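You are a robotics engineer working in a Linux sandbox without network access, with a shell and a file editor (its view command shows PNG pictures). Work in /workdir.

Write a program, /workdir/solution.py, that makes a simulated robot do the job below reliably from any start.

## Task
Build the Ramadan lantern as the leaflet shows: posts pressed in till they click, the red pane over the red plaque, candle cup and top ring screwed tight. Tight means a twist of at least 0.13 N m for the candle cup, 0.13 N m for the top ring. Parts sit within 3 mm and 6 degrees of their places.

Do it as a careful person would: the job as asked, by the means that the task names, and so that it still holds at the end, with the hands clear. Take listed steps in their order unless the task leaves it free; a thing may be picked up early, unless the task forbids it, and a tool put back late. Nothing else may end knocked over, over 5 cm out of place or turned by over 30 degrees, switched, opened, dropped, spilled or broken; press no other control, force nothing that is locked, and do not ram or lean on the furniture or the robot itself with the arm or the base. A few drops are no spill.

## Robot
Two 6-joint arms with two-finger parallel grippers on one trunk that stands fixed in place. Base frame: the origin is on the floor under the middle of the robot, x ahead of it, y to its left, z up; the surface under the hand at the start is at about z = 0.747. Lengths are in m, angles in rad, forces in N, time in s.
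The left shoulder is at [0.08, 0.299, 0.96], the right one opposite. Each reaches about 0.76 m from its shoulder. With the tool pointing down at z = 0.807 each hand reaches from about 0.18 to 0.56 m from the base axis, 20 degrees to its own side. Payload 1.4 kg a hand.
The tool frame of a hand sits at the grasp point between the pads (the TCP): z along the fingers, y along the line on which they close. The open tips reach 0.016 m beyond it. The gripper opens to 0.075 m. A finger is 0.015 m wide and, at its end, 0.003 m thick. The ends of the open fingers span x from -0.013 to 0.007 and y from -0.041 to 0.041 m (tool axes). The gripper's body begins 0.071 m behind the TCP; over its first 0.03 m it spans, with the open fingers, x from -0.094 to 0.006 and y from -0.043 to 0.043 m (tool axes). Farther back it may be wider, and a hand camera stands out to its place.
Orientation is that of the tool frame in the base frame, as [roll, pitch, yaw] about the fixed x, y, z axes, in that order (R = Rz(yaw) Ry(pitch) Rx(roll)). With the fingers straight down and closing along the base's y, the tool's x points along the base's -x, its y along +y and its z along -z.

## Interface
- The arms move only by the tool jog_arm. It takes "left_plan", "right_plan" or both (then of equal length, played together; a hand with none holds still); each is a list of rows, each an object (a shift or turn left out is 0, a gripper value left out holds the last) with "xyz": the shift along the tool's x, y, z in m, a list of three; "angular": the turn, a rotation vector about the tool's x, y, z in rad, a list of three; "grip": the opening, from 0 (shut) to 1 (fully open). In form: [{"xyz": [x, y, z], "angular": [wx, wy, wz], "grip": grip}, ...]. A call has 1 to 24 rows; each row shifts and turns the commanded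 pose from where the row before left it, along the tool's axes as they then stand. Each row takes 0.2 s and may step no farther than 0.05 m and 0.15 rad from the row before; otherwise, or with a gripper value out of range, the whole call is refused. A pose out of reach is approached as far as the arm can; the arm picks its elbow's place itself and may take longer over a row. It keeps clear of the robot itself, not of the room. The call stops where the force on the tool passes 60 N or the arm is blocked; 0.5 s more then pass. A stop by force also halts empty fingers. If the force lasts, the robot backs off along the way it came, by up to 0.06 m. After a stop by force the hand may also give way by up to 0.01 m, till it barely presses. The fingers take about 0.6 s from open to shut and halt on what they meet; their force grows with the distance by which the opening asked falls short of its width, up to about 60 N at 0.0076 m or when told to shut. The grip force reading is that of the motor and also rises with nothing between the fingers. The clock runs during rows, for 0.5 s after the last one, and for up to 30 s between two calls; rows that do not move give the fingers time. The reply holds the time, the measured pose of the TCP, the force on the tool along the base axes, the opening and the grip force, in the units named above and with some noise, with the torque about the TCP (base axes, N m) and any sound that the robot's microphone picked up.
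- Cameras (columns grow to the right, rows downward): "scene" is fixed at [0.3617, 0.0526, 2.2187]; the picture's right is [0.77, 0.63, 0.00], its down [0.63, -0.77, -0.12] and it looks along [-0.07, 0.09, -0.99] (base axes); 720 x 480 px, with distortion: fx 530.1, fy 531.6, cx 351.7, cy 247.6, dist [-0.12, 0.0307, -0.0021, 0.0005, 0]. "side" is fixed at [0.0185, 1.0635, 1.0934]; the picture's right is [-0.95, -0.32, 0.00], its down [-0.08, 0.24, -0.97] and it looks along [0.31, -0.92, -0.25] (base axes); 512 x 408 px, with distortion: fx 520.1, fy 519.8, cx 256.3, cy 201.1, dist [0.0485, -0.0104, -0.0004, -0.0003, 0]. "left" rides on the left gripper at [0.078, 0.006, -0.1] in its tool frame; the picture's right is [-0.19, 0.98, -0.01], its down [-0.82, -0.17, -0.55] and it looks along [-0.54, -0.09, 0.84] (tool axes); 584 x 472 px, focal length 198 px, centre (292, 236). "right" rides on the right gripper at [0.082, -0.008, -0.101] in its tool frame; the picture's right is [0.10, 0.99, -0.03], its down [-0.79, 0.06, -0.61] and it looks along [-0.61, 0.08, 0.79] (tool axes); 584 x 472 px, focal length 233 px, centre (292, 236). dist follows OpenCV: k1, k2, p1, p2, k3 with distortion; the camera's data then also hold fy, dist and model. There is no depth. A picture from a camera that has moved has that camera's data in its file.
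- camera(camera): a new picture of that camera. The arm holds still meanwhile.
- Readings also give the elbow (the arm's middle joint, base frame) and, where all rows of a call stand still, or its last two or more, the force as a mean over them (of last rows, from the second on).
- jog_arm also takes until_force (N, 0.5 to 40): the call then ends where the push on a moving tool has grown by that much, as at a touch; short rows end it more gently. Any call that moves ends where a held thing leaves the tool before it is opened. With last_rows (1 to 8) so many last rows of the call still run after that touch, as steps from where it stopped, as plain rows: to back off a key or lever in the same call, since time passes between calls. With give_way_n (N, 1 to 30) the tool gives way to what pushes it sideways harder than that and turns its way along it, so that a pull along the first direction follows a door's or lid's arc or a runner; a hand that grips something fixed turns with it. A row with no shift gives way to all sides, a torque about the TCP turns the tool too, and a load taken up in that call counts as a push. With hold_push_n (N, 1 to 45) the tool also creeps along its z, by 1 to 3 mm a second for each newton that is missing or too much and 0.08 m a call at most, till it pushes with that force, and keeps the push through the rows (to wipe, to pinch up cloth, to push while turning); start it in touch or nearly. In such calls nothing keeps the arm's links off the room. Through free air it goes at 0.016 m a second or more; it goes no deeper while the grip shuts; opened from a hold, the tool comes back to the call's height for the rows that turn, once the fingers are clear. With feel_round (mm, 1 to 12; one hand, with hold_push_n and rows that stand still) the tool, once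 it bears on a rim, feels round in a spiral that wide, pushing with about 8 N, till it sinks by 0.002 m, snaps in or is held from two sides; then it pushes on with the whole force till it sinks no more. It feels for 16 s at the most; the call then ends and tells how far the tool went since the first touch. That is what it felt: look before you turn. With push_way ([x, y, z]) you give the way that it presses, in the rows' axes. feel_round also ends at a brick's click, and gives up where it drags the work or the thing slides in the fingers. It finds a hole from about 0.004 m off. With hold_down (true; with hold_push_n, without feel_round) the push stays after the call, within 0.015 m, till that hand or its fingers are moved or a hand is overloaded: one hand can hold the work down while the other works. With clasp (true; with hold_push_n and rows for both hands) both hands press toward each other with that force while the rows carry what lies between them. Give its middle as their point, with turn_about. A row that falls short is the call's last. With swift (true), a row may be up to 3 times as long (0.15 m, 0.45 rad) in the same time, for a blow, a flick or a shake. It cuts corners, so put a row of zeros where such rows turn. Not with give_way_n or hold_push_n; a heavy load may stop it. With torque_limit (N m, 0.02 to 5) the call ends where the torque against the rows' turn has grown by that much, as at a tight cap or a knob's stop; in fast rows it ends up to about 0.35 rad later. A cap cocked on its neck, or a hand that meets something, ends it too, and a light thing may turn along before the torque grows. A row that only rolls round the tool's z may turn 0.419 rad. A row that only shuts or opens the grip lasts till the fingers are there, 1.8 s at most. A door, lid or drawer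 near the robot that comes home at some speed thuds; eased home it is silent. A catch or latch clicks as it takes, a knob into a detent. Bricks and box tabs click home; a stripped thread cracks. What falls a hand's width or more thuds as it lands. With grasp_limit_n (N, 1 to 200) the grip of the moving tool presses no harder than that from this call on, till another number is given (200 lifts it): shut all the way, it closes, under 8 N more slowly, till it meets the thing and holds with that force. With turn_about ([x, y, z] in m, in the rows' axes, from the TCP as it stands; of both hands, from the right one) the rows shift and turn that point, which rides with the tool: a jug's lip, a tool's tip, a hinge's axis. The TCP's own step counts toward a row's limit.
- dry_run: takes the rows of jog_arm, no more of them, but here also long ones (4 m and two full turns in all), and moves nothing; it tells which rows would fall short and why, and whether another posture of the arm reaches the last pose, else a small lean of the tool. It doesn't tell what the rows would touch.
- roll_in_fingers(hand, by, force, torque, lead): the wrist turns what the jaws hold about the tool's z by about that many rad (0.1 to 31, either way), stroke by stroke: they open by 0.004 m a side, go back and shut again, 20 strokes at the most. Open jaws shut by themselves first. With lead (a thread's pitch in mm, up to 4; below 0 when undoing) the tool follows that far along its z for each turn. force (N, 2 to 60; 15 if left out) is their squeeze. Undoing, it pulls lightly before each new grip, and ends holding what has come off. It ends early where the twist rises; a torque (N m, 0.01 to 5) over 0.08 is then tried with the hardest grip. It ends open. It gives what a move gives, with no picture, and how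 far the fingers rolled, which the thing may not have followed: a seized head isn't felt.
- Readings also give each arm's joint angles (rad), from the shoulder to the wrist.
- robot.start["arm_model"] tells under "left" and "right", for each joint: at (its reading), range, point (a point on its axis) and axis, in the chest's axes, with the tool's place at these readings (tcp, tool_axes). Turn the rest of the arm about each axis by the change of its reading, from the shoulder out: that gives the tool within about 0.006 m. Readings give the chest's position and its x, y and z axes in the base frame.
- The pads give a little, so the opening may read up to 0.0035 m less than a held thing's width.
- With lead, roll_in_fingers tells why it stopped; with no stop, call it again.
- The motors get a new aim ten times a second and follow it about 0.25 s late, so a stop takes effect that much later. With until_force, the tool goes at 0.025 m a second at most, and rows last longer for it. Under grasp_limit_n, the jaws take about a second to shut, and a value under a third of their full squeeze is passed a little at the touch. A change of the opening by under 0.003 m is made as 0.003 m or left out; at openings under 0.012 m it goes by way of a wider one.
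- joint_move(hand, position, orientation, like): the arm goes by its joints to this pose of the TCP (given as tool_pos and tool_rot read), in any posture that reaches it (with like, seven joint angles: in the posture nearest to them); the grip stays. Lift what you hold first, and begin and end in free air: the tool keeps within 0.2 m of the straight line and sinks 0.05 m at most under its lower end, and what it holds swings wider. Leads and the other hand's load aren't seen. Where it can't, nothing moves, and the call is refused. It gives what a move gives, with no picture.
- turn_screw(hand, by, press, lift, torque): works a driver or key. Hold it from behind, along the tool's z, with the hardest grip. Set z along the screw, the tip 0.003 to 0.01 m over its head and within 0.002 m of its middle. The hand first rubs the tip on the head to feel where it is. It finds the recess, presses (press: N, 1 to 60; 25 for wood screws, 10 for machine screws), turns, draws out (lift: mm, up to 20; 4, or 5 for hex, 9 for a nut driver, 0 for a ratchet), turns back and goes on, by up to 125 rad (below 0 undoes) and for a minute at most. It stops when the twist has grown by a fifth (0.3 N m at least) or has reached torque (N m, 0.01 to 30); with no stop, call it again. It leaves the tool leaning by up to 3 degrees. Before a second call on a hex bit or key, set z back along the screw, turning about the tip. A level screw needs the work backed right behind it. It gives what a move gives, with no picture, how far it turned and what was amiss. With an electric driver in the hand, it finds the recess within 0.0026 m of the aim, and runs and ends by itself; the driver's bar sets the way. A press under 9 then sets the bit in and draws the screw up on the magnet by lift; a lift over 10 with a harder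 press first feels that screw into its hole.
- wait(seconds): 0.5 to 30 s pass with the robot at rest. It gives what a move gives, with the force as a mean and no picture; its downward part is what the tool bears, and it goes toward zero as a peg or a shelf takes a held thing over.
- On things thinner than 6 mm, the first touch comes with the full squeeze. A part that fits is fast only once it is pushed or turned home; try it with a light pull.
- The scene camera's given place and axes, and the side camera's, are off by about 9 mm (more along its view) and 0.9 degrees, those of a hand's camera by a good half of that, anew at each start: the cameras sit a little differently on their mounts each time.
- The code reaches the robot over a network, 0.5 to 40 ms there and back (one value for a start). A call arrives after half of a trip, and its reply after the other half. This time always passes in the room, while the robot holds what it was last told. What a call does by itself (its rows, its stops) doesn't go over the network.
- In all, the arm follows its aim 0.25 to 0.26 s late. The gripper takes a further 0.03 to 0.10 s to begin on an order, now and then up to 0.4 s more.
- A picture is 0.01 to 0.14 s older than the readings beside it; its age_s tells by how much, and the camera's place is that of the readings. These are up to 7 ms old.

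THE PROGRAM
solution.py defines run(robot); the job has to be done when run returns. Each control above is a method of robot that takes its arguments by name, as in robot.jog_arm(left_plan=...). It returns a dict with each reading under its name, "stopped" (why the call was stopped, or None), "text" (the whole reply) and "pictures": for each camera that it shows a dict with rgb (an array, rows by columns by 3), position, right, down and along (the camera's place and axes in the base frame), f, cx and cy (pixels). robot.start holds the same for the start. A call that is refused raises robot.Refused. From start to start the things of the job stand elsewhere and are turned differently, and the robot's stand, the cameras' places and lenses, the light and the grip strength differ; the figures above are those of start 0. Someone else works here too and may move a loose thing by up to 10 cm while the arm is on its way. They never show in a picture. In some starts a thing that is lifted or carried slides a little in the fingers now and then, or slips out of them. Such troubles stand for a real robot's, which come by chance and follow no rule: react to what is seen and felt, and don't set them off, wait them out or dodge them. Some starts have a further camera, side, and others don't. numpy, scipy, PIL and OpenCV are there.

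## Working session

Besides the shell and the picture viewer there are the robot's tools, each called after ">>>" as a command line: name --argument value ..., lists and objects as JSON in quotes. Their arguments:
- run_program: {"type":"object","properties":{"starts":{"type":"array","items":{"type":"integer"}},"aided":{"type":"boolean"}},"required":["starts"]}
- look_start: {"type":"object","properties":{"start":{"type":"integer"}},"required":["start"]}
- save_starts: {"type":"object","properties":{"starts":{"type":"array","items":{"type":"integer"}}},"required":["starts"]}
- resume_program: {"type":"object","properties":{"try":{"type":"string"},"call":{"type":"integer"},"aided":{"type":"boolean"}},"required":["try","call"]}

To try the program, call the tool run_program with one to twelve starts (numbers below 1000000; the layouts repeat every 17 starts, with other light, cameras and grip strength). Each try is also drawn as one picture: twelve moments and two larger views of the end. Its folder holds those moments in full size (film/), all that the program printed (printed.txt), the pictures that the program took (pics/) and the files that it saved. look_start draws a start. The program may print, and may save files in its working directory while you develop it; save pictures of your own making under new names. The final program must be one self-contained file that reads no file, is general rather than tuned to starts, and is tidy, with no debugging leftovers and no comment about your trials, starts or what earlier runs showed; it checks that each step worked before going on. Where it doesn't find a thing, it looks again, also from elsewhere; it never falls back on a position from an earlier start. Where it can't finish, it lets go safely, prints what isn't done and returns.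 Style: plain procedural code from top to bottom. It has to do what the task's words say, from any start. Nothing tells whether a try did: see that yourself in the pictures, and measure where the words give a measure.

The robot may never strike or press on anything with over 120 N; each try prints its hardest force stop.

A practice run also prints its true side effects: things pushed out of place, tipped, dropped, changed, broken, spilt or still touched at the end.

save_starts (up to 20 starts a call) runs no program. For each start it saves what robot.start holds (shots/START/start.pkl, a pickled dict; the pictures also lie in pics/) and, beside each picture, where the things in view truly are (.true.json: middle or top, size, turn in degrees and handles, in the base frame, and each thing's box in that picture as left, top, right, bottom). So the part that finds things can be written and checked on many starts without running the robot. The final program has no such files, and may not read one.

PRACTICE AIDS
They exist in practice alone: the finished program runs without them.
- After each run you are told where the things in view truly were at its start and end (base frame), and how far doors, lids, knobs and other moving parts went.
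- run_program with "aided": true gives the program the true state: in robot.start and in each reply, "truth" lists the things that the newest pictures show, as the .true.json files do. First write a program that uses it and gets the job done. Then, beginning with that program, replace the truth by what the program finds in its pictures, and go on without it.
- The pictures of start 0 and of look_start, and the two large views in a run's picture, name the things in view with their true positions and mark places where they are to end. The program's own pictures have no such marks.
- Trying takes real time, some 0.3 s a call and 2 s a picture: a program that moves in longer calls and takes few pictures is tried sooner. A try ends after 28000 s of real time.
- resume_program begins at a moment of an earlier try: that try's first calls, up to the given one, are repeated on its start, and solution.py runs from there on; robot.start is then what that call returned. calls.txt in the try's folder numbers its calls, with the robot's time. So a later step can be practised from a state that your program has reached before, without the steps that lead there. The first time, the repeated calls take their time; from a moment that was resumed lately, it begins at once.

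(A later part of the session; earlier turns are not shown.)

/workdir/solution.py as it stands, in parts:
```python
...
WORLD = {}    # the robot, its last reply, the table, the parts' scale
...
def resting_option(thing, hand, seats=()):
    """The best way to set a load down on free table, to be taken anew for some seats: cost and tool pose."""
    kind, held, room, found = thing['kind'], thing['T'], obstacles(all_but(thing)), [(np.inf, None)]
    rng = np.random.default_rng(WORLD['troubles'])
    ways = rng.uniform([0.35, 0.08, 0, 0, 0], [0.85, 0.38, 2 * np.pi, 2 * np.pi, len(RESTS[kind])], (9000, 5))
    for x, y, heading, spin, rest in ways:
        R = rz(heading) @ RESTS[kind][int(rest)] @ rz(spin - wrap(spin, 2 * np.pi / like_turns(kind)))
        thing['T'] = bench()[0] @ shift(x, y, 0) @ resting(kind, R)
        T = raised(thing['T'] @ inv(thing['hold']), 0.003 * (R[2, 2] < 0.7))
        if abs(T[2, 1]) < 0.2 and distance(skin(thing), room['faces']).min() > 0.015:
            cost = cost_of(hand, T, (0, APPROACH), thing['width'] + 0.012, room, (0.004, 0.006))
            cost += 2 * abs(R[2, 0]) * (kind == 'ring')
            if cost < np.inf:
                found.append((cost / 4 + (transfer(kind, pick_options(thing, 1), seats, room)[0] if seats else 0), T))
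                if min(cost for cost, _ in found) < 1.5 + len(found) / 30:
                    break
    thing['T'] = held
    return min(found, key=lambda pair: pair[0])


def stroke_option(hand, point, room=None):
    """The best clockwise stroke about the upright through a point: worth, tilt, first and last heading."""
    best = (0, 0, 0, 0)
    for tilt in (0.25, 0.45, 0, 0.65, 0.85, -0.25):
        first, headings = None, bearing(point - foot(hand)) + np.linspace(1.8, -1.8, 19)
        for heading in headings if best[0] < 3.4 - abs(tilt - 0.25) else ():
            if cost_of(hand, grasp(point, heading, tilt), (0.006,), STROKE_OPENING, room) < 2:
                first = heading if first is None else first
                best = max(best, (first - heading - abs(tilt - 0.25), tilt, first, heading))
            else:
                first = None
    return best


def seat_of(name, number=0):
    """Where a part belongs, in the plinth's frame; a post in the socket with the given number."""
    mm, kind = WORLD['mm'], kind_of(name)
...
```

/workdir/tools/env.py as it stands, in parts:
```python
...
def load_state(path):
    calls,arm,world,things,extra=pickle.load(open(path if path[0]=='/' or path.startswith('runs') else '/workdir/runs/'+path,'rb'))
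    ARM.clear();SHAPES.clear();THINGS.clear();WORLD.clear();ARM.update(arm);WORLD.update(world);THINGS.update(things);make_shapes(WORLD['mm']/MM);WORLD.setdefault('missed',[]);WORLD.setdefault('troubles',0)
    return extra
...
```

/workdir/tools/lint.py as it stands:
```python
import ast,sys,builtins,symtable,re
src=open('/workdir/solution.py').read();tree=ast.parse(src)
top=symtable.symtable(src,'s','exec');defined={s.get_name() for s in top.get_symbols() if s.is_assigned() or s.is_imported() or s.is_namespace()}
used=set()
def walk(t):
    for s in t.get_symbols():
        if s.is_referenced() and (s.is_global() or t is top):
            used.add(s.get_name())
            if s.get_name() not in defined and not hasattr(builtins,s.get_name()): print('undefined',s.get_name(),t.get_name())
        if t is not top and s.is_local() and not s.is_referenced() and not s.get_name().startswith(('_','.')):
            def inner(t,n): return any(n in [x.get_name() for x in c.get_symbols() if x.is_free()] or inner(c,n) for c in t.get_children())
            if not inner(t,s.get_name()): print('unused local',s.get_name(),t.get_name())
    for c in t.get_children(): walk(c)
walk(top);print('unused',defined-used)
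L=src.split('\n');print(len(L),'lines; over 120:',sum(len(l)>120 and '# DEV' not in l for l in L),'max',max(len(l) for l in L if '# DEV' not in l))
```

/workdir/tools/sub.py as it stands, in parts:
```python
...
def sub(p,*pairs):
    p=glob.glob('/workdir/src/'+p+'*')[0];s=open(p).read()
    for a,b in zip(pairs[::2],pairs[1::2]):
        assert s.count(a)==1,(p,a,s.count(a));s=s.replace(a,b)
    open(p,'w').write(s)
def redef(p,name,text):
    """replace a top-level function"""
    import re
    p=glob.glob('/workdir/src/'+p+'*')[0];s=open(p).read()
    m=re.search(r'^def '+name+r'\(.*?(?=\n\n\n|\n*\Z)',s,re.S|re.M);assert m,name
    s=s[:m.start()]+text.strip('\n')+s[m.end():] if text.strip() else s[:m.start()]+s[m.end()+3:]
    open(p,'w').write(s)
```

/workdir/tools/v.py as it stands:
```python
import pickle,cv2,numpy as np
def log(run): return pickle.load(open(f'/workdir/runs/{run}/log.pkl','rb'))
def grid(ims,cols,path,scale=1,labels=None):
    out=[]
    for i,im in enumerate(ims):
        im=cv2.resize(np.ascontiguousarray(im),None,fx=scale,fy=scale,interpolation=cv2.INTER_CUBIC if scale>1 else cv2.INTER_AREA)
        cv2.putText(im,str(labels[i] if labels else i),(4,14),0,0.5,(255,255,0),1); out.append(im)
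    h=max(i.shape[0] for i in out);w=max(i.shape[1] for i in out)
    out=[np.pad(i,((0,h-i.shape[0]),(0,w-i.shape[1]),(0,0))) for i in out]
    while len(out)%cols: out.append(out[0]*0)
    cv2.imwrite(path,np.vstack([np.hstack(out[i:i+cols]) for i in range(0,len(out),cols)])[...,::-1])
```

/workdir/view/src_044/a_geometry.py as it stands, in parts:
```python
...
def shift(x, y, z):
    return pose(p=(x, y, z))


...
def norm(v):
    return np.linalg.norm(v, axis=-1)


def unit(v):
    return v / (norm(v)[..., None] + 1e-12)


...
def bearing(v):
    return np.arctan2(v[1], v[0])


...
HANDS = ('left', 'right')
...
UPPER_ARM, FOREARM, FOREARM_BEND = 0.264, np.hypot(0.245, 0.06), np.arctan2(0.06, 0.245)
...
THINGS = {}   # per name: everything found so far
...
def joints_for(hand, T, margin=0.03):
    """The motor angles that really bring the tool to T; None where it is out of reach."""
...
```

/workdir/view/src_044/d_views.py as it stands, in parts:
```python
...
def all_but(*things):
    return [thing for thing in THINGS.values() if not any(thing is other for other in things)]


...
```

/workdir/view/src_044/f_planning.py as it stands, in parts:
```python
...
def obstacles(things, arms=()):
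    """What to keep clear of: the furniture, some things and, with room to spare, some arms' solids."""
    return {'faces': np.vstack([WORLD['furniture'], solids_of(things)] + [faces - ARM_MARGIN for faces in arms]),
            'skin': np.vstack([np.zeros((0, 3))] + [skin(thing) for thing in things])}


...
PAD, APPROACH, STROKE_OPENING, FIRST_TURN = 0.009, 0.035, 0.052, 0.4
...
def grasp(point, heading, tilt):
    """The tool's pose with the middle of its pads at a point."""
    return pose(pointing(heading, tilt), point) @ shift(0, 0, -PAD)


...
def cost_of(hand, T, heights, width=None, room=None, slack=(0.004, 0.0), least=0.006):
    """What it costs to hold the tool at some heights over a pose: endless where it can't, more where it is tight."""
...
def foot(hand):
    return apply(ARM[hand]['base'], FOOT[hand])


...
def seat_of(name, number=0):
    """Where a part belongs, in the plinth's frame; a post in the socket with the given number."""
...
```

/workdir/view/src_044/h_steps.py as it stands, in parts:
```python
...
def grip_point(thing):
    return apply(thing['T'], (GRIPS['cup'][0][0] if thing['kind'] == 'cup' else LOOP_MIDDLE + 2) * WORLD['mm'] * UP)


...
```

```bash
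cd /workdir && cat tools/env.py | head -80; cat tools/det2.py; cat dev/quick.py; cat tools/sub.py; sed -n 1,60p src/a_geometry.py
```

```text
import os
os.environ['OPENBLAS_NUM_THREADS']='1'
import sys,glob,pickle,time
sys.path.insert(0,'/workdir/tools')
from v import grid
for f in sorted(glob.glob('/workdir/src/*.py')): exec(compile(open(f).read(),f,'exec'))
cv2.setNumThreads(1)
np.set_printoptions(precision=2,suppress=True,linewidth=200)
VERB=[1]
def note(*a,level=1):
    if level<=VERB[0]: print(*[round(float(x),3) if isinstance(x,(float,np.floating)) else x for x in a])
def short(n): return n.replace('lantern ', '').replace(' glass pane', '').replace('corner ', '').replace('candle cup', 'cup').replace('top ', '')
def load_survey(s):
    arm,views=pickle.load(open(sorted(glob.glob(f'/workdir/runs/*_start{s}/survey.pkl'))[0],'rb'))
    ARM.clear();SHAPES.clear();THINGS.clear();WORLD.clear();ARM.update(arm);WORLD['errors']=np.zeros(48)
    for h in HANDS: ARM[h].update(arm_from(np.zeros(24),h))
    WORLD.update(furniture=TRUNK,missed=[],troubles=0,table=0.75)
    for v in views: v['other']=(PARKED[OTHER[v['hand']]],0.075);v['slack']=0.2
    place_views(views);make_shapes(1.0)
    th={}
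    for v in views:
        for t in v.pop('truth') or []:
            L=th.setdefault(short(t['name']),[])
            if all(norm(np.array(t['centre'])-u['centre'])>0.01 for u in L): L.append(t)
    return views,th
def load_cal(s):
    views,th=load_survey(s);arm,WORLD['errors'],P=pickle.load(open(f'/workdir/view/cal/{s}.pkl','rb'));[ARM[h].update(arm_from(x,h)) for h,x in zip(HANDS,WORLD['errors'].reshape(2,-1))];place_views(views)
    return views,th,P
def draw(v,things,zoom=4,pad=14,size=360):
    M=[]
    for t in things:
        o=outline(t['kind'],apply(inv(t['T']),v['T'][:3,3]));M.append(apply(t['T'],o[:,:3]))
    M=np.vstack(M);ok=~hidden(M,v['T'][:3,3],np.vstack([solids_of(things),in_the_way(v,all_but(*things))]))
    uv=project(v,M);a=np.clip(uv.min(0)-pad,0,[570,460]).astype(int);b=np.clip(uv.max(0)+pad,a+8,[584,472]).astype(int)
    zoom=size/max(b-a)
    im=cv2.resize((255*(v['rgb'][a[1]:b[1],a[0]:b[0]]/255.)**0.8).astype(np.uint8),None,fx=zoom,fy=zoom,interpolation=cv2.INTER_CUBIC)
    for p in (uv[ok]-a+0.5)*zoom-0.5:
        if np.abs(p).max()<5000: cv2.circle(im,tuple(np.round(p*16).astype(int)),12,(0,255,255),-1,cv2.LINE_AA,4)
    return im[::-1,::-1]
def load_stage(s,tag='p'):
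    views,th,P=load_cal(s);a,w,t=pickle.load(open(f'/workdir/view/cal/{tag}{s}.pkl','rb'))[:3];ARM.update(a);WORLD.update(w);THINGS.update(t);place_views(views);make_shapes(w['mm']/MM)
    return views,th,P
def load_state(path):
    calls,arm,world,things,extra=pickle.load(open(path if path[0]=='/' or path.startswith('runs') else '/workdir/runs/'+path,'rb'))
    ARM.clear();SHAPES.clear();THINGS.clear();WORLD.clear();ARM.update(arm);WORLD.update(world);THINGS.update(things);make_shapes(WORLD['mm']/MM);WORLD.setdefault('missed',[]);WORLD.setdefault('troubles',0)
    return extra
def load_keep(path,first=0):
    views=load_state(path);d=os.path.dirname(path if path[0]=='/' or path.startswith('runs') else '/workdir/runs/'+path)
    F=sorted((f for f in glob.glob(d+'/pics/*.png') if '/000_' not in f),key=lambda f:int(os.path.basename(f).split('_')[0]))
    for v in views: v.setdefault('slack',1.0 if 'closer' in path else 0.2);v['rgb']=cv2.imread(F[v['pic']])[...,::-1].copy()
    return views
exec(open('/workdir/tools/env.py').read())
VERB[0]=int(os.environ.get('V',0))
for d in sys.argv[1:]:
    true={}
    for n in PARTS:
        F=sorted(glob.glob(f"{d}/keep_*closer{n.replace(' ','')}.pkl"))
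        for f in F:
            load_state(f)
            if not THINGS[n].get('gone') or len(F)==1 or 1: true.setdefault(n.split()[0],[]).append(middle(THINGS[n]))
    views=load_keep(glob.glob(d+'/keep_*survey.pkl')[0]);load_state(d+'/state_survey.pkl');place_views(views)
    old={n:THINGS.pop(n,None) for n in PARTS};t=time.time()
    find_parts(PARTS, views, bench())
    find_parts([name for name in PARTS if name not in THINGS or THINGS[name]['gone']], views, bench())
    def rep(T):
        out=[]
        for n in PARTS:
            if not T.get(n): out.append(n+' MISSING');continue
            e=min([norm(middle(T[n])-p) for p in true.get(n.split()[0],[])] or [np.nan])*1000
            if not e<15 or T[n]['score']<0.78: out.append(f"{n} {T[n]['score']:.2f} e{e:.0f}")
        return out
    print(d[5:],round(time.time()-t),'old',rep(old),'new',rep(THINGS),flush=True)


def quick(robot):
    import glob
    lens = inv(pose(Rotation.from_euler('xyz', robot.start['left_tool_rot']).as_matrix(), robot.start['left_tool_pos'])) @ lens_pose(robot.start['pictures']['left'])
    def gap(f):
        arm = pickle.load(open(f, 'rb'))[1]
        return np.abs(arm['left']['bracket'] - lens).max() + abs(arm['left']['f'] - robot.start['pictures']['left']['f']) / 1e4
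    path = min(glob.glob('/workdir/runs/04[234]_*/state_survey.pkl'), key=gap)
    restore(robot, path[len('/workdir/runs/'):]); DEV['calls'] = 0; note(path, gap(path))
    WORLD['reply'] = robot.start
    for hand in HANDS: ARM[hand].update(aim=posture(hand), goal=tool(hand))
    for hand in HANDS: drive(hand, [PARKED[hand]])


_jog = jog
def jog(hand, rows, **options):
    if DEV.get('drop') is not None and ARM[hand]['load']:
        if len(rows) > DEV['drop']:
            n, load, DEV['drop'], ARM[hand]['load'] = DEV['drop'], ARM[hand]['load'], None, None
            _jog(hand, rows[:n] + [{**rows[n], 'grip': 0.17}] + rows[n + 1:n + 3])
            load['T'] = tool(hand) @ load['hold']
            load['T'] = raised(load['T'], WORLD['table'] - skin(load)[:, 2].min())
            q = ARM[hand]['aim']
            _jog(hand, rows[n + 3:] or [STILL])
            raise RuntimeError('dropped on purpose')
        DEV['drop'] -= len(rows)
    _jog(hand, rows, **options)
import glob
def sub(p,*pairs):
    p=glob.glob('/workdir/src/'+p+'*')[0];s=open(p).read()
    for a,b in zip(pairs[::2],pairs[1::2]):
        assert s.count(a)==1,(p,a,s.count(a));s=s.replace(a,b)
    open(p,'w').write(s)
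def redef(p,name,text):
    """replace a top-level function"""
    import re
    p=glob.glob('/workdir/src/'+p+'*')[0];s=open(p).read()
    m=re.search(r'^def '+name+r'\(.*?(?=\n\n\n|\n*\Z)',s,re.S|re.M);assert m,name
    s=s[:m.start()]+text.strip('\n')+s[m.end():] if text.strip() else s[:m.start()]+s[m.end()+3:]
    open(p,'w').write(s)
"""Builds the Ramadan lantern with two arms.

The arms first calibrate themselves from their own pictures. Every part is then found by its colour and shape,
looked at again just before it is taken, and measured in the hand by both cameras before it is put in.

Poses are 4 x 4 matrices, mostly called T; postures are six joint angles, mostly called q. The records are dicts:
  a thing   has a name, a kind and a pose; 'gone' if it isn't surely there. Once taken, it has its pose in the tool
            ('hold'), the jaws' width on it, and 'fast' if it has clicked home or is on its thread.
  a view    is a hand camera's picture with the camera's pose, and the other arm's solids ('hands').
  an option is a grasp: the tool's pose in the thing's frame ('at'), the hold it leads to, the jaws' opening
            and width, and its cost.
  a room    is what to keep clear of: convex solids, given by their faces, and points on the things' skins.
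"""
from functools import cache
from itertools import islice, permutations, product, zip_longest

import cv2
import numpy as np
from scipy.ndimage import maximum_filter1d
from scipy.spatial import ConvexHull
from scipy.spatial.transform import Rotation

# ---------------------------------------------------------------- geometry

MM = 0.001
UP = np.array([0.0, 0.0, 1.0])
QUARTER = np.pi / 2


def rx(a):
    c, s = np.cos(a), np.sin(a)
    return np.array([[1, 0, 0], [0, c, -s], [0, s, c]])


def ry(a):
    c, s = np.cos(a), np.sin(a)
    return np.array([[c, 0, s], [0, 1, 0], [-s, 0, c]])


def rz(a):
    c, s = np.cos(a), np.sin(a)
    return np.array([[c, -s, 0], [s, c, 0], [0, 0, 1]])


def pose(R=np.eye(3), p=(0, 0, 0)):
    T = np.eye(4)
    T[:3, :3], T[:3, 3] = R, p
    return T


def shift(x, y, z):
    return pose(p=(x, y, z))


def raised(T, height):
    return shift(0, 0, height) @ T


def inv(T):
    return pose(T[:3, :3].T, -T[:3, :3].T @ T[:3, 3])
```

```bash
cd /workdir && sed -n 60,190p src/a_geometry.py; cat tools/w21.py
```

```text
    return pose(T[:3, :3].T, -T[:3, :3].T @ T[:3, 3])


def apply(T, points):
    return np.asarray(points) @ T[:3, :3].T + T[:3, 3]


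def rotvec(R):
    return Rotation.from_matrix(R).as_rotvec()


def rotmat(v):
    return cv2.Rodrigues(np.asarray(v, float))[0]


def nudge(x):
    """The pose given by a shift and a rotation vector."""
    return pose(rotmat(x[3:6]), x[:3])


def about(point, R):
    """The motion that turns everything by R about a point."""
    return pose(R, point - R @ point)


def norm(v):
    return np.linalg.norm(v, axis=-1)


def unit(v):
    return v / (norm(v)[..., None] + 1e-12)


def wrap(angle, period=2 * np.pi):
    return (angle + period / 2) % period - period / 2


def bearing(v):
    return np.arctan2(v[1], v[0])


def line(A, B, step=0.02, turn=0.1):
    """Poses on the straight way from A to B, without A."""
    v, d = rotvec(A[:3, :3].T @ B[:3, :3]), B[:3, 3] - A[:3, 3]
    n = int(max(1, np.ceil(norm(d) / step), np.ceil(norm(v) / turn)))
    return [pose(A[:3, :3] @ rotmat(v * k / n), A[:3, 3] + d * k / n) for k in range(1, n + 1)]


# ---------------------------------------------------------------- the arms' kinematics

HANDS = ('left', 'right')
OTHER = {'left': 'right', 'right': 'left'}
FOOT = {'left': np.array([0.06, 0.3, 0.96]), 'right': np.array([0.06, -0.3, 0.96])}
WRIST = np.array([-0.044, 0.0, -0.1663])
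TOOL_AXES = ry(QUARTER).round()
UPPER_ARM, FOREARM, FOREARM_BEND = 0.264, np.hypot(0.245, 0.06), np.arctan2(0.06, 0.245)
Q_LOW = np.array([-2.58, -1.536, 0.035, -1.536, -1.536, -2.059])
Q_HIGH = np.array([2.58, 2.059, 3.054, 1.536, 1.536, 2.059])
LINK_MASS = np.array([0, 1.2, 0.9, 0.45, 0.35, 0.65])

ARM = {}      # per hand: calibration, commanded pose, what it holds
WORLD = {}    # the robot, its last reply, the table, the parts' scale
THINGS = {}   # per name: everything found so far


def skeleton(q):
    """Places and axes of the six joints, seen from the arm's foot, and the tool's axes."""
    R = rz(q[0])
    shoulder, hinge = R[:, 0] * 0.02, R[:, 1]
    R = R @ ry(q[1])
    elbow = shoulder + R[:, 2] * UPPER_ARM
    R = R @ ry(q[2] - QUARTER)
    knuckle = elbow + R @ [0.245, 0, 0.06]
    R = R @ ry(q[3])
    wrist = knuckle + R[:, 0] * 0.074
    tool = R @ rz(q[4]) @ rx(q[5]) @ TOOL_AXES
    places = np.array([shoulder, shoulder, elbow, knuckle, wrist, wrist])
    return places, np.array([UP, hinge, hinge, hinge, R[:, 2], tool[:, 2]]), tool


def forward(hand, q):
    places, _, R = skeleton(q)
    return pose(R, FOOT[hand] + places[5] - R @ WRIST)


def inverse(hand, T):
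    """Joint angles for a tool pose, whatever their limits; None beyond the arm's length."""
    w = apply(T, WRIST) - FOOT[hand]
    M = rz(-bearing(w)) @ T[:3, :3] @ TOOL_AXES.T
    pitch = np.arctan2(-M[2, 0], M[0, 0])
    out, up = np.hypot(w[0], w[1]) - 0.02 - 0.074 * np.cos(pitch), w[2] + 0.074 * np.sin(pitch)
    c = (out ** 2 + up ** 2 - UPPER_ARM ** 2 - FOREARM ** 2) / (2 * UPPER_ARM * FOREARM)
    if abs(c) > 1:
        return None
    lean = np.arctan2(out, up) - np.arctan2(FOREARM * np.sqrt(1 - c * c), UPPER_ARM + FOREARM * c)
    elbow = np.arccos(c) + FOREARM_BEND
    return np.array([bearing(w), lean, elbow, pitch - lean - elbow + QUARTER,
                     np.arcsin(np.clip(M[1, 0], -1, 1)), np.arctan2(-M[1, 2], M[1, 1])])


def own_weight(q):
    """The torque that the arm's weight puts on each joint."""
    places, axes, _ = skeleton(q)
    middles = np.vstack([(places[:4] + places[1:5]) / 2, places[5] + 0.02 * axes[5], places[5] + 0.08 * axes[5]])
    beyond = np.triu(np.ones((6, 6))) * LINK_MASS
    levers = beyond @ middles - beyond.sum(1)[:, None] * places
    return 9.81 * (levers[:, 0] * axes[:, 1] - levers[:, 1] * axes[:, 0])


def true_pose(hand, q, arm):
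    """Where the tool really is when the motors read q."""
    return arm['base'] @ forward(hand, q + arm['offset'] + arm['flex'] * own_weight(q))


def joints_for(hand, T, margin=0.03):
    """The motor angles that really bring the tool to T; None where it is out of reach."""
    arm = ARM[hand]
    q = inverse(hand, inv(arm['base']) @ T)
    if q is None:
        return None
    q = q - arm['offset']
    q = q - arm['flex'] * own_weight(q - arm['flex'] * own_weight(q))
    within = np.all(q > Q_LOW + margin) and np.all(q < Q_HIGH - margin) and q[2] > FOREARM_BEND + 0.2 + margin
    return q if within else None


def pointing(heading, tilt=0.0, roll=0.0):
    """Tool axes: fingers down, leaning by tilt toward the heading, then rolled."""
    return rz(heading) @ ry(QUARTER - tilt) @ rx(roll) @ TOOL_AXES
exec(open('/workdir/tools/env.py').read())
F=sorted(glob.glob('runs/048_*/keep_*fallen*.pkl'))+['runs/'+f+'.pkl' for f in ('047_start197/keep_0062_searchblue','047_start197/keep_0138_searchgreen','047_start200/keep_0074_searchblue','047_start202/keep_0050_searchgreen','044_start203/keep_0730_searchred','044_start203/keep_0743_searchred')]+sorted(glob.glob('runs/042_start119/keep*searchred.pkl'))[:1]
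half=int(sys.argv[1]); ims=[]
for f in F[half::2]:
    views=load_keep(f); name=[c for c in PANE_COLOURS if c in f][0]
    if 'fallen' in f: spot,t=WORLD['case']
    else:
        t={}; spot=np.r_[middle(THINGS[name])[:2],WORLD['table']] if name in THINGS else np.array([0.38,-0.3,WORLD['table']])
    t0=time.time(); miss=find_parts([name],views,patch_around(spot,0.21),fallen=True)
    th=THINGS.get(name)
    print(f[5:],t.get('centre'),t.get('tilt'),'->',None if miss else (round(th['score'],2),(middle(th)*1000).round(),round(np.degrees(np.arccos(abs(th['T'][2,1]))))),round(time.time()-t0),flush=True)
    if not miss: ims.append(draw(best_views(th,views,1)[0],[th],pad=25,size=210))
pickle.dump(ims,open(f'view/ims{half}.pkl','wb'))
```

```bash
cd /workdir && grep -n -B6 -A2 "Trouble" runs/044_start199/log.txt | cut -c1-200 | head -70; ls runs/044_start199 | grep state | head -30; cat tools/mk.py
```

```text
62-#152      home [ 0.73 -1.07 -0.22] [-7.2, 6.9, 0.2]
63-#156      home [-0.14  0.32  0.62] [7.3, -6.8, -0.4]
64-#164 stroke left 2.4 [0.09, 0.07, 0.05, 0.05, 0.1, 0.07, 0.01] 0.029 [-1.9, 0.2, 9.7]
65-#168    lantern left 2 0.721 [ 1.56 -1.37  1.51] [-0.02 -0.12  0.06]
66-#168    on stud 0.637 [0.   0.   3.43] [ 0.  0. -0.]
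67-#168    TRUE []
68:Trouble: the left hand can't reach that far.
69-#168 == trouble168: sim 273s real 814s cpu 115s pics 59
70-#179    lantern right 7 0.666 [-3.99  8.08 -5.51] [0.6  0.47 0.12]
71-#179    lantern right 0 0.823 [ 1.09 -1.28  0.29] [-0.13 -0.   -0.01]
72-#179    lantern right 5 0.69 [ 0.48 -0.81  0.08] [0.03 0.19 0.3 ]
73-#179 seated cup 0.979 [0.19 0.16 3.06] [-0.04 -0.1  -0.  ]
74-#179 strokes left 2.0 0.65
75-#183    lantern left 3 0.724 [-2.55  1.68 -0.53] [-0.05  0.08 -0.14]
76-#187    lantern left 63 0.391 [ 0.29 -3.72  4.87] [-0.43 -0.28  0.07]
77:Trouble: the lantern is not where it was.
78-#187 == trouble187: sim 316s real 857s cpu 121s pics 64
79-#202 found lantern 0.799 [0.46 0.32 0.91]
--
101-#254    on stud 0.631 [ 0.   -0.    2.61] [0. 0. 0.]
102-#254    TRUE []
103-#264 stroke left 2.4 [0.05, 0.08, 0.13, 0.06, 0.07, 0.09, 0.06, 0.06] 0.03 [-4.9, 2.1, 12.7]
104-#268    lantern left 2 0.749 [ 1.79 -0.61  3.04] [-0.6  -0.53 -0.87]
105-#268    on stud 0.663 [ 0.   -0.    2.34] [ 0.  0. -0.]
106-#268    TRUE []
107:Trouble: the left hand can't reach that far.
108-#268 == trouble268: sim 435s real 989s cpu 126s pics 78
109-#278    lantern right 9 0.636 [-2.64  8.15 -4.88] [0.51 0.59 0.21]
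--
130-#330    on stud 0.622 [ 0.   -0.    1.22] [ 0.  0. -0.]
131-#330    TRUE []
132-#340 stroke left 2.4 [0.1, 0.12, 0.14, 0.05, 0.06, 0.09, 0.08, 0.05] 0.03 [-5.0, 1.9, 9.3]
133-#344    lantern left 4 0.698 [ 0.61 -0.89 -0.07] [ 0.04 -0.01 -0.65]
134-#344    on stud 0.653 [ 0.   -0.    0.81] [ 0.  0. -0.]
135-#344    TRUE []
136:Trouble: the left hand can't reach that far.
137-#344 == trouble344: sim 552s real 1160s cpu 129s pics 87
138-#353    lantern right 27 0.62 [-3.76  9.69 -2.14] [0.05 0.3  0.72]
--
431-#901    held 0 0.792 [-0.31  0.03  0.24] [-0.14 -0.2   0.12]
432-#901    seen [ 0.55 -0.18 -6.76]
433-#902    down [-0.22 -0.23  0.54] F [3.7 4.1 4.8] M [-0.2, 0.12, -0.03] w 0.039
434-#906    lantern left 0 0.751 [-0.01  0.03  0.22] [ 0.03  0.01 -0.07]
435-#906    lantern right 8 0.665 [1.29 5.46 0.32] [-0.1  -0.11  1.93]
436-#906 seated roof 0.684 [ 4.84 -0.95 -1.6 ] [ 0.62 -0.37 -2.33]
437:Trouble: the roof doesn't seem to sit right.
438-#906 == trouble906: sim 1498s real 3041s cpu 412s pics 227
439-#914    lantern left 8 0.648 [-3.73 -5.48 -0.19] [ 0.31  0.36 -1.94]
state_blue.pkl
state_candle.pkl
state_cup.pkl
state_end.pkl
state_green.pkl
state_overblue.pkl
state_overcandle.pkl
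state_overcup.pkl
state_overgreen.pkl
state_overpost1.pkl
state_overpost2.pkl
state_overpost3.pkl
state_overpost4.pkl
state_overred.pkl
state_overring.pkl
state_overroof.pkl
state_overyellow.pkl
state_post1.pkl
state_post2.pkl
state_post3.pkl
state_post4.pkl
state_red.pkl
state_ring.pkl
state_roof.pkl
state_survey.pkl
state_trouble168.pkl
state_trouble187.pkl
state_trouble268.pkl
state_trouble344.pkl
state_trouble906.pkl
"""mk.py final | mk.py dev [experiment.py]"""
import sys,glob
src=''.join(open(f).read() for f in sorted(glob.glob('/workdir/src/*.py')))
if sys.argv[1]=='final':
    src=''.join(l for l in src.splitlines(True) if not l.rstrip().endswith('# DEV'))
else:
    src="import os\nos.environ['OPENBLAS_NUM_THREADS']='1'\n"+src+open('/workdir/dev/harness.py').read()
    if len(sys.argv)>2: src+=open(sys.argv[2]).read()
    src+='''
_run = run
def run(robot):
    import sys
    out = sys.stdout; sys.stdout = open('log.txt', 'w')
    try: _run(Proxy(robot))
    except Exception: print(traceback.format_exc())
    checkpoint('end'); sys.stdout.close(); sys.stdout = out
    L = [l for l in open('log.txt') if not l.startswith('#') and not l.startswith('  ') and l.strip()]
    print('built', len(WORLD['built'])); print(''.join(L)[-500:])
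'''
open('/workdir/solution.py','w').write(src)
compile(src,'solution.py','exec')
```

```bash
cd /workdir && cat > tools/w22.py <<'EOF'
exec(open('/workdir/tools/env.py').read())
def so2(hand, point, room=None, far=0.008):
    best = (0, 0, 0, 0)
    farther = point + far * unit((point - foot(hand)) * [1, 1, 0])
    for tilt in (0.25, 0.45, 0, 0.65, 0.85, -0.25):
        first, headings = None, bearing(point - foot(hand)) + np.linspace(1.8, -1.8, 19)
        for heading in headings if best[0] < 3.4 - abs(tilt - 0.25) else ():
            if joints_for(hand, grasp(farther, heading, tilt), 0.0) is not None and cost_of(hand, grasp(point, heading, tilt), (0.006,), STROKE_OPENING, room) < 2:
                first = heading if first is None else first
                best = max(best, (first - heading - abs(tilt - 0.25), tilt, first, heading))
            else:
                first = None
    return best
for d in sorted(glob.glob('runs/04[34]_*')):
    out=[]
    for n in ('cup','ring'):
        f=d+f'/state_over{n}.pkl'
        if not os.path.exists(f): continue
        load_state(f); th=THINGS[n]; th['T']=THINGS['plinth']['T']@seat_of(n)@shift(0,0,0.005); room=obstacles(all_but(th))
        for fn in (stroke_option,so2):
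            (w,t,a,b),h=max((fn(h,grip_point(th),room),h) for h in HANDS); out.append(f'{n} {h[0]} {w:.1f} t{t}')
    print(d[5:],*out,sep=' | ',flush=True)
EOF
python3 tools/w22.py
```

```text
043_start124 | cup l 3.6 t0.25 | cup l 3.6 t0.25 | ring l 3.6 t0.25 | ring l 3.6 t0.25
043_start125 | cup l 3.6 t0.25 | cup l 3.6 t0.25 | ring l 3.2 t0.25 | ring l 3.2 t0.25
043_start126 | cup l 3.6 t0.25 | cup l 3.6 t0.25 | ring l 2.6 t0.45 | ring l 2.6 t0.45
043_start127 | cup l 3.6 t0.25 | cup l 3.6 t0.25 | ring l 2.8 t0.25 | ring l 2.8 t0.25
043_start128 | cup l 3.6 t0.25 | cup l 3.6 t0.25 | ring l 2.8 t0.25 | ring l 2.8 t0.25
043_start136 | cup l 3.6 t0.25 | cup l 3.6 t0.25 | ring l 3.6 t0.25 | ring l 3.6 t0.25
043_start137 | cup l 3.6 t0.25 | cup l 3.6 t0.25 | ring l 3.0 t0.25 | ring l 3.0 t0.25
043_start139 | cup l 3.6 t0.25 | cup l 3.6 t0.25 | ring l 3.6 t0.25 | ring l 3.6 t0.25
043_start140 | cup l 3.6 t0.25 | cup l 3.6 t0.25 | ring l 2.8 t0.25 | ring l 2.8 t0.25
043_start141 | cup r 3.6 t0.25 | cup l 3.6 t0.25 | ring l 3.6 t0.25 | ring l 3.6 t0.25
043_start144 | cup l 3.6 t0.25 | cup l 3.6 t0.25 | ring l 2.8 t0.25 | ring l 2.8 t0.25
043_start145 | cup l 3.6 t0.25 | cup l 3.6 t0.25 | ring l 2.8 t0.25 | ring l 2.8 t0.25
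044_start197 | cup l 3.6 t0.25 | cup l 3.6 t0.25 | ring l 2.8 t0.25 | ring l 2.8 t0.25
044_start198 | cup r 3.6 t0.25 | cup r 3.6 t0.25 | ring l 2.8 t0.25 | ring l 2.8 t0.25
044_start199 | cup l 2.0 t0.65 | cup l 2.0 t0.65 | ring l 3.2 t0.25 | ring l 3.2 t0.25
044_start200 | cup l 3.6 t0.25 | cup l 3.6 t0.25 | ring l 3.2 t0.25 | ring l 3.2 t0.25
044_start201 | cup r 3.6 t0.25 | cup r 3.6 t0.25 | ring l 3.6 t0.25 | ring l 3.6 t0.25
044_start202 | cup l 3.6 t0.25 | cup l 3.6 t0.25 | ring l 3.6 t0.25 | ring l 3.6 t0.25
044_start203 | cup l 3.6 t0.25 | cup l 3.6 t0.25
044_start204 | cup l 3.6 t0.25 | cup l 3.6 t0.25 | ring l 3.6 t0.25 | ring l 3.6 t0.25
044_start205 | cup l 3.6 t0.25 | cup l 3.6 t0.25 | ring l 2.8 t0.25 | ring l 2.8 t0.25
044_start206 | cup l 3.6 t0.25 | cup l 3.6 t0.25 | ring r 2.4 t0.45 | ring r 2.4 t0.45
044_start207 | cup l 3.6 t0.25 | cup l 3.6 t0.25 | ring l 3.6 t0.25 | ring l 3.6 t0.25
044_start208 | cup l 3.6 t0.25 | cup l 3.6 t0.25 | ring l 3.2 t0.25 | ring l 3.2 t0.25
```

```bash
cd /workdir && sed -n 48,66p runs/044_start199/log.txt | cut -c1-160; cat > tools/w23.py <<'EOF'
exec(open('/workdir/tools/env.py').read())
for f in ('overcup','trouble168','trouble268','trouble344'):
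    load_state(f'044_start199/state_{f}.pkl'); th=THINGS['cup']
    if f=='overcup': th['T']=THINGS['plinth']['T']@seat_of('cup')@shift(0,0,0.005)
    p=grip_point(th); print(f,p*1000,norm((p-foot('left'))[:2]))
    for tilt in (0.45,0.65,0.85):
        row=[]
        for heading in bearing(p-foot('left'))+np.linspace(1.8,-1.8,19):
            q=joints_for('left',grasp(p,heading,tilt),0.0); row.append('  - ' if q is None else f'{q[2]-FOREARM_BEND:.2f}')
        print(tilt,*row)
EOF
python3 tools/w23.py
```

```text
#129    lantern right 0 0.845 [-0.4  -0.19 -0.79] [ 0.18 -0.51 -0.08]
#129    lantern left 1 0.732 [ 0.58 -0.53  0.26] [-0.09 -0.21  0.11]
#129 seated cup 0.949 [-0.13 -0.09  4.12] [-0.07  0.19 30.  ]
#129    TRUE []
#129 strokes left 2.0 0.65
#133    lantern left 5 0.687 [-0.69 -0.26 -0.82] [ 0.1   0.1  -0.31]
#137    lantern left 1 0.784 [ 2.43 -3.1   1.74] [-0.2  -0.31  0.05]
#137    on stud 0.661 [-0.    0.    4.04] [ 0.  0. -0.]
#137    TRUE []
#138      home [ 1.06 -0.45 -0.11] [-7.5, 7.8, -0.7]
#147 stroke left 2.4 [0.03, 0.09, 0.09, 0.09, 0.11, 0.07, 0.12] 0.03 [-3.3, 1.4, 11.1]
#151    lantern left 0 0.748 [ 2.22 -2.18  2.18] [-0.3  -0.24 -0.36]
#151    on stud 0.673 [0.   0.   3.83] [0. 0. 0.]
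#151    TRUE []
#152      home [ 0.73 -1.07 -0.22] [-7.2, 6.9, 0.2]
#156      home [-0.14  0.32  0.62] [7.3, -6.8, -0.4]
#164 stroke left 2.4 [0.09, 0.07, 0.05, 0.05, 0.1, 0.07, 0.01] 0.029 [-1.9, 0.2, 9.7]
#168    lantern left 2 0.721 [ 1.56 -1.37  1.51] [-0.02 -0.12  0.06]
#168    on stud 0.637 [0.   0.   3.43] [ 0.  0. -0.]
overcup [504.83 -21.04 797.57] 0.5510657649567903
0.45   -    -    -    -  0.41 0.58 0.69 0.77 0.81 0.82 0.81 0.77 0.70 0.59 0.41   -    -    -    - 
0.65   -    -    -  0.42 0.73 0.92 1.06 1.14 1.19 1.21 1.20 1.15 1.06 0.93 0.74 0.43   -    -    - 
0.85   -    -    -  0.59 0.94 1.16 1.31 1.42 1.47 1.49 1.47 1.42 1.32 1.17 0.95 0.60   -    -    - 
trouble168 [510.19 -28.58 801.61] 0.5598162448963455
0.45   -    -    -    -    -  0.45 0.58 0.67 0.71 0.73 0.71 0.67 0.58 0.45   -    -    -    -    - 
0.65   -    -    -  0.22 0.63 0.84 0.98 1.08 1.13 1.15 1.13 1.08 0.99 0.85 0.63 0.22   -    -    - 
0.85   -    -    -  0.46 0.86 1.10 1.26 1.36 1.42 1.44 1.42 1.36 1.26 1.10 0.87 0.47   -    -    - 
trouble268 [510.57 -27.8  799.5 ] 0.5596656443677653
0.45   -    -    -    -    -  0.46 0.59 0.67 0.72 0.74 0.72 0.67 0.59 0.46 0.20   -    -    -    - 
0.65   -    -    -  0.23 0.63 0.85 0.99 1.08 1.13 1.15 1.13 1.08 0.99 0.85 0.64 0.24   -    -    - 
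0.85   -    -    -  0.47 0.87 1.10 1.26 1.36 1.42 1.44 1.42 1.37 1.26 1.11 0.87 0.48   -    -    - 
trouble344 [512.14 -28.15 795.92] 0.5611490079140448
0.45   -    -    -    -    -  0.44 0.58 0.66 0.71 0.73 0.71 0.67 0.58 0.45   -    -    -    -    - 
0.65   -    -    -  0.20 0.62 0.84 0.98 1.07 1.13 1.14 1.13 1.08 0.98 0.84 0.63 0.21   -    -    - 
0.85   -    -    -  0.46 0.86 1.09 1.25 1.36 1.42 1.44 1.42 1.36 1.26 1.10 0.86 0.46   -    -    - 
```

```bash
cd /workdir && sed -i 's/far=0.008/far=0.015/' tools/w22.py && python3 tools/w22.py | awk -F'|' '$2!=$3 || $4!=$5" "'
```

```text
043_start141 | cup r 3.6 t0.25 | cup l 3.6 t0.25 | ring l 3.6 t0.25 | ring l 3.6 t0.25
044_start199 | cup l 2.0 t0.65 | cup l 1.8 t0.85 | ring l 3.2 t0.25 | ring l 3.2 t0.25
044_start203 | cup l 3.6 t0.25 | cup l 3.6 t0.25
```

```bash
cd /workdir && python3 - <<'EOF'
import sys; sys.path.insert(0,'/workdir/tools')
from sub import *
redef('f_','stroke_option','''
def stroke_option(hand, point, room=None):
    """The best clockwise stroke about the upright through a point: worth, tilt, first and last heading. It leaves
    the arm some reach to spare."""
    best, beyond = (0, 0, 0, 0), point + 0.015 * unit((point - foot(hand)) * [1, 1, 0])
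    for tilt in (0.25, 0.45, 0, 0.65, 0.85, -0.25):
        first, headings = None, bearing(point - foot(hand)) + np.linspace(1.8, -1.8, 19)
        for heading in headings if best[0] < 3.4 - abs(tilt - 0.25) else ():
            if (joints_for(hand, grasp(beyond, heading, tilt), 0.0) is not None
                    and cost_of(hand, grasp(point, heading, tilt), (0.006,), STROKE_OPENING, room) < 2):
                first = heading if first is None else first
                best = max(best, (first - heading - abs(tilt - 0.25), tilt, first, heading))
            else:
                first = None
    return best
''')
sub('f_',"""    rng = np.random.default_rng(WORLD['troubles'])
    ways = rng.uniform([0.35""","""    rng = np.random.default_rng(int(WORLD['reply']['time']))
    ways = rng.uniform([0.35""")
EOF
python3 - <<'EOF'
exec(open('/workdir/tools/env.py').read())
load_state('044_start199/state_cup.pkl'); print(WORLD['reply'].keys(), WORLD['reply']['time'])
EOF
grep -h "slipped out\|slid in" runs/04[0-4]_*/log.txt | sort | uniq -c; grep -l "slipped out" runs/0[34]*_*/log.txt | tr '\n' ' '; ls runs | cut -c1-3 | uniq -c | tr '\n' ' '
python3 tools/mk.py final && python3 tools/lint.py | grep -v "unused local"; wc solution.py; grep -n "note(\|keep(\|brief(\|tell(\|checkpoint\|DEV" solution.py
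```

```text
dict_keys(['stopped', 'text', 'time', 'left_tool_pos', 'left_tool_rot', 'left_force', 'left_wrist_torque', 'left_width', 'left_grasp_force', 'left_joint angles', 'left_elbow', 'right_tool_pos', 'right_tool_rot', 'right_force', 'right_wrist_torque', 'right_width', 'right_grasp_force', 'right_joint angles', 'right_elbow', "left joints allow a turn about the tool's z of", 'chest position', 'chest axes']) 655.5
      1 Trouble: the cup has slipped out.
      4 Trouble: the post 1 has slid in the jaws.
      2 Trouble: the post 1 has slipped out.
      4 Trouble: the post 2 has slipped out.
      1 Trouble: the post 3 has slid in the jaws.
      2 Trouble: the post 3 has slipped out.
      1 Trouble: the post 4 has slid in the jaws.
      2 Trouble: the post 4 has slipped out.
      1 Trouble: the red has slipped out.
      1 Trouble: the ring has slipped out.
      3 Trouble: the roof has slipped out.
runs/035_start43/log.txt runs/037_start67/log.txt runs/037_start77/log.txt runs/037_start79/log.txt runs/040_start102/log.txt runs/040_start106/log.txt runs/040_start109/log.txt runs/042_start115/log.txt runs/042_start117/log.txt runs/042_start120/log.txt runs/042_start121/log.txt runs/042_start122/log.txt runs/043_start144/log.txt runs/044_start201/log.txt runs/044_start203/log.txt runs/044_start207/log.txt       1 003       3 004       1 005       1 006       1 007       1 008       1 009       1 010       1 011       1 012       1 013       9 014       8 015       1 017       1 018       1 019       1 020       1 021       1 022       1 023       1 024       1 025       1 026       1 027       4 028       2 029       2 030       4 031       1 032       1 033       1 034       6 035      12 036      12 037       1 038       1 039      12 040       1 041      12 042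      12 043      12 044       1 045       1 046       4 047       6 048 unused {'run'}
2256 lines; over 120: 0 max 120
  2255  15006 113745 solution.py
```

>>> run_program --starts '[300,301,302,303]'

```text
start 300: the program ran to its end; ended at 1725 s after 1139 calls; force stops 0; side effects: none; picture: runs/049_start300/film.png
truly, at the start (base frame, m): lantern plinth middle [0.39, -0.066, 0.771], turned -1.0 degrees; lantern candle middle [0.429, -0.339, 0.8], turned -29.0 degrees; red glass pane middle [0.386, -0.414, 0.824], turned -77.0 degrees; blue glass pane middle [0.268, -0.394, 0.824], turned 89.0 degrees; yellow glass pane middle [0.35, -0.405, 0.824], turned 90.0 degrees; green glass pane middle [0.231, -0.405, 0.824], turned -90.0 degrees; lantern roof middle [0.292, -0.248, 0.813], turned -49.0 degrees; candle cup middle [0.441, 0.239, 0.784], turned 136.0 degrees; corner post middle [0.321, 0.396, 0.831], turned -94.0 degrees; corner post middle [0.315, 0.324, 0.831], turned -94.0 degrees; corner post middle [0.396, 0.363, 0.83], turned 168.0 degrees; corner post middle [0.365, 0.312, 0.83], turned 83.0 degrees; top ring middle [0.523, 0.362, 0.776], turned 72.0 degrees; post board middle [0.426, 0.285, 0.768], turned -94.0 degrees; pane board middle [0.349, -0.344, 0.772], turned -90.0 degrees; lantern leaflet middle [0.633, -0.12, 0.888], turned -96.0 degrees
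truly, at the end (base frame, m): lantern plinth middle [0.286, 0.04, 0.771], turned -4.0 degrees; red glass pane middle [0.283, -0.003, 0.833], turned -4.0 degrees; blue glass pane middle [0.329, 0.038, 0.833], turned -94.0 degrees; yellow glass pane middle [0.289, 0.084, 0.833], turned 176.0 degrees; green glass pane middle [0.243, 0.043, 0.833], turned 86.0 degrees; lantern roof middle [0.286, 0.04, 0.927], turned -5.0 degrees; candle cup middle [0.286, 0.041, 0.794], turned -157.0 degrees; corner post middle [0.239, 0.001, 0.828], turned 176.0 degrees; corner post middle [0.332, 0.081, 0.828], turned -95.0 degrees; corner post middle [0.246, 0.087, 0.828], turned 176.0 degrees; corner post middle [0.326, -0.006, 0.828], turned 176.0 degrees; top ring middle [0.286, 0.04, 0.987], turned -122.0 degrees; small yellow t-shirt middle [0.455, 0.562, 0.792], its own corners (two of the hem, then the upper outer ends) [[0.528, 0.503, 0.761], [0.351, 0.499, 0.765], [0.387, 0.564, 0.76], [0.476, 0.563, 0.76]], the middle of its top edge [0.392, 0.586, 0.761], 18% lying open; pane board middle [0.349, -0.344, 0.772], turned -90.0 degrees; washing tub middle [0.461, 0.552, 0.797], turned -5.0 degrees; post board middle [0.426, 0.285, 0.768], turned -94.0 degrees
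Trouble: the red sticks.
The lantern is built.

start 301: the program ran to its end; ended at 1508 s after 1061 calls; force stops 0; side effects: none; picture: runs/049_start301/film.png
truly, at the start (base frame, m): lantern plinth middle [0.53, -0.009, 0.773], turned -39.0 degrees; lantern candle middle [0.655, -0.314, 0.789], turned -15.0 degrees; red glass pane middle [0.41, -0.327, 0.822], turned 70.0 degrees; blue glass pane middle [0.539, -0.37, 0.822], turned 75.0 degrees; yellow glass pane middle [0.358, -0.337, 0.822], turned 75.0 degrees; green glass pane middle [0.461, -0.363, 0.822], turned 68.0 degrees; lantern roof middle [0.436, -0.158, 0.81], turned 79.0 degrees; candle cup middle [0.453, 0.26, 0.786], turned 133.0 degrees; corner post middle [0.347, 0.397, 0.829], turned 103.0 degrees; corner post middle [0.398, 0.303, 0.829], turned 96.0 degrees; corner post middle [0.438, 0.407, 0.83], turned -80.0 degrees; corner post middle [0.464, 0.318, 0.829], turned 84.0 degrees; top ring middle [0.564, 0.347, 0.778], turned -175.0 degrees; small yellow t-shirt middle [0.48, 0.593, 0.796], its own corners (two of the hem, then the upper outer ends) [[0.561, 0.544, 0.765], [0.387, 0.515, 0.768], [0.413, 0.585, 0.764], [0.501, 0.597, 0.764]], the middle of its top edge [0.414, 0.606, 0.765], 18% lying open; washing tub middle [0.488, 0.583, 0.804], turned 3.0 degrees; post board middle [0.492, 0.319, 0.771], turned -80.0 degrees
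truly, at the end (base frame, m): lantern plinth middle [0.378, 0.067, 0.773], turned -105.0 degrees; lantern candle middle [0.379, 0.066, 0.824], turned 63.0 degrees; red glass pane middle [0.341, 0.077, 0.831], turned 75.0 degrees; blue glass pane middle [0.37, 0.028, 0.831], turned -15.0 degrees; yellow glass pane middle [0.418, 0.056, 0.831], turned 75.0 degrees; green glass pane middle [0.389, 0.106, 0.831], turned -15.0 degrees; lantern roof middle [0.379, 0.066, 0.918], turned 164.0 degrees; candle cup middle [0.379, 0.066, 0.795], turned -38.0 degrees; corner post middle [0.428, 0.095, 0.827], turned 75.0 degrees; corner post middle [0.408, 0.017, 0.827], turned -14.0 degrees; corner post middle [0.35, 0.116, 0.827], turned -105.0 degrees; corner post middle [0.33, 0.038, 0.827], turned 165.0 degrees; top ring middle [0.379, 0.066, 0.974], turned 18.0 degrees; small yellow t-shirt middle [0.48, 0.593, 0.796], its own corners (two of the hem, then the upper outer ends) [[0.561, 0.544, 0.765], [0.387, 0.515, 0.768], [0.413, 0.585, 0.764], [0.501, 0.597, 0.764]], the middle of its top edge [0.414, 0.606, 0.765], 18% lying open; washing tub middle [0.488, 0.583, 0.804], turned 3.0 degrees; pane board middle [0.498, -0.299, 0.774], turned -105.0 degrees
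The lantern is built.

start 302: the program ran to its end; ended at 1444 s after 995 calls; force stops 0; side effects: none; picture: runs/049_start302/film.png
truly, at the start (base frame, m): lantern plinth middle [0.474, 0.08, 0.757], turned -75.0 degrees; lantern candle middle [0.555, -0.25, 0.784], turned 11.0 degrees; red glass pane middle [0.331, -0.392, 0.807], turned -76.0 degrees; yellow glass pane middle [0.473, -0.339, 0.807], turned 104.0 degrees; blue glass pane middle [0.535, -0.337, 0.807], turned 112.0 degrees; green glass pane middle [0.386, -0.38, 0.807], turned -78.0 degrees; lantern roof middle [0.385, -0.171, 0.795], turned 38.0 degrees; candle cup middle [0.532, 0.45, 0.77], turned -177.0 degrees; corner post middle [0.317, 0.446, 0.814], turned -89.0 degrees; corner post middle [0.344, 0.375, 0.813], turned 105.0 degrees; corner post middle [0.385, 0.447, 0.814], turned -89.0 degrees; corner post middle [0.406, 0.366, 0.813], turned 79.0 degrees; top ring middle [0.452, 0.34, 0.762], turned 104.0 degrees; post board middle [0.425, 0.35, 0.754], turned -89.0 degrees; pane board middle [0.451, -0.303, 0.758], turned -82.0 degrees; lantern leaflet middle [0.714, 0.028, 0.875], turned -88.0 degrees
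truly, at the end (base frame, m): lantern plinth middle [0.329, 0.058, 0.757], turned -89.0 degrees; lantern candle middle [0.33, 0.058, 0.808], turned -87.0 degrees; red glass pane middle [0.289, 0.057, 0.815], turned 91.0 degrees; yellow glass pane middle [0.331, 0.017, 0.815], turned -179.0 degrees; blue glass pane middle [0.37, 0.058, 0.815], turned -89.0 degrees; green glass pane middle [0.328, 0.099, 0.815], turned 1.0 degrees; lantern roof middle [0.33, 0.058, 0.904], turned 1.0 degrees; candle cup middle [0.329, 0.058, 0.779], turned -141.0 degrees; corner post middle [0.289, 0.016, 0.811], turned 91.0 degrees; corner post middle [0.37, 0.1, 0.811], turned -180.0 degrees; corner post middle [0.288, 0.098, 0.811], turned -179.0 degrees; corner post middle [0.371, 0.018, 0.811], turned -88.0 degrees; top ring middle [0.33, 0.058, 0.96], turned 101.0 degrees; small yellow t-shirt middle [0.42, 0.633, 0.779], its own corners (two of the hem, then the upper outer ends) [[0.502, 0.586, 0.748], [0.329, 0.553, 0.752], [0.353, 0.623, 0.747], [0.441, 0.637, 0.747]], the middle of its top edge [0.354, 0.645, 0.748], 18% lying open; washing tub middle [0.428, 0.623, 0.785], turned 4.0 degrees; pane board middle [0.451, -0.303, 0.758], turned -82.0 degrees
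The lantern is built.

start 303: the program ran to its end; ended at 1983 s after 1171 calls; force stops 0; side effects: none; picture: runs/049_start303/film.png
truly, at the start (base frame, m): lantern plinth middle [0.44, 0.028, 0.756], turned 122.0 degrees; lantern candle middle [0.519, -0.173, 0.771], turned -142.0 degrees; red glass pane middle [0.406, -0.356, 0.804], turned 94.0 degrees; yellow glass pane middle [0.357, -0.333, 0.804], turned 69.0 degrees; green glass pane middle [0.321, -0.349, 0.804], turned 86.0 degrees; blue glass pane middle [0.462, -0.36, 0.804], turned 87.0 degrees; lantern roof middle [0.314, -0.202, 0.791], turned 13.0 degrees; candle cup middle [0.423, 0.25, 0.768], turned 33.0 degrees; corner post middle [0.332, 0.422, 0.811], turned -92.0 degrees; corner post middle [0.33, 0.356, 0.811], turned -92.0 degrees; corner post middle [0.398, 0.42, 0.811], turned -92.0 degrees; corner post middle [0.396, 0.354, 0.811], turned -92.0 degrees; top ring middle [0.521, 0.445, 0.755], turned 16.0 degrees; pane board middle [0.431, -0.3, 0.757], turned -94.0 degrees; post board middle [0.433, 0.325, 0.753], turned -92.0 degrees; lantern leaflet middle [0.688, 0.084, 0.874], turned -87.0 degrees
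truly, at the end (base frame, m): lantern plinth middle [0.327, 0.051, 0.756], turned 102.0 degrees; lantern candle middle [0.326, 0.05, 0.805], turned -1.0 degrees; red glass pane middle [0.365, 0.059, 0.812], turned -78.0 degrees; yellow glass pane middle [0.318, 0.089, 0.812], turned 12.0 degrees; green glass pane middle [0.288, 0.041, 0.812], turned -78.0 degrees; blue glass pane middle [0.335, 0.012, 0.812], turned -168.0 degrees; lantern roof middle [0.327, 0.051, 0.898], turned 102.0 degrees; candle cup middle [0.326, 0.051, 0.777], turned 126.0 degrees; corner post middle [0.373, 0.02, 0.808], turned -167.0 degrees; corner post middle [0.296, 0.004, 0.808], turned -168.0 degrees; corner post middle [0.356, 0.098, 0.808], turned 102.0 degrees; corner post middle [0.279, 0.081, 0.808], turned -77.0 degrees; top ring middle [0.327, 0.051, 0.952], turned 146.0 degrees; small yellow t-shirt middle [0.436, 0.602, 0.778], its own corners (two of the hem, then the upper outer ends) [[0.515, 0.549, 0.747], [0.339, 0.528, 0.751], [0.368, 0.597, 0.747], [0.457, 0.605, 0.747]], the middle of its top edge [0.371, 0.619, 0.747], 18% lying open; washing tub middle [0.443, 0.592, 0.785], turned 0.0 degrees; post board middle [0.433, 0.325, 0.753], turned -92.0 degrees
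Trouble: the post 1 has slipped out.
Trouble: no free way for the left arm.
Trouble: the blue sticks.
Trouble: the ring is no longer there.
The lantern is built.
```

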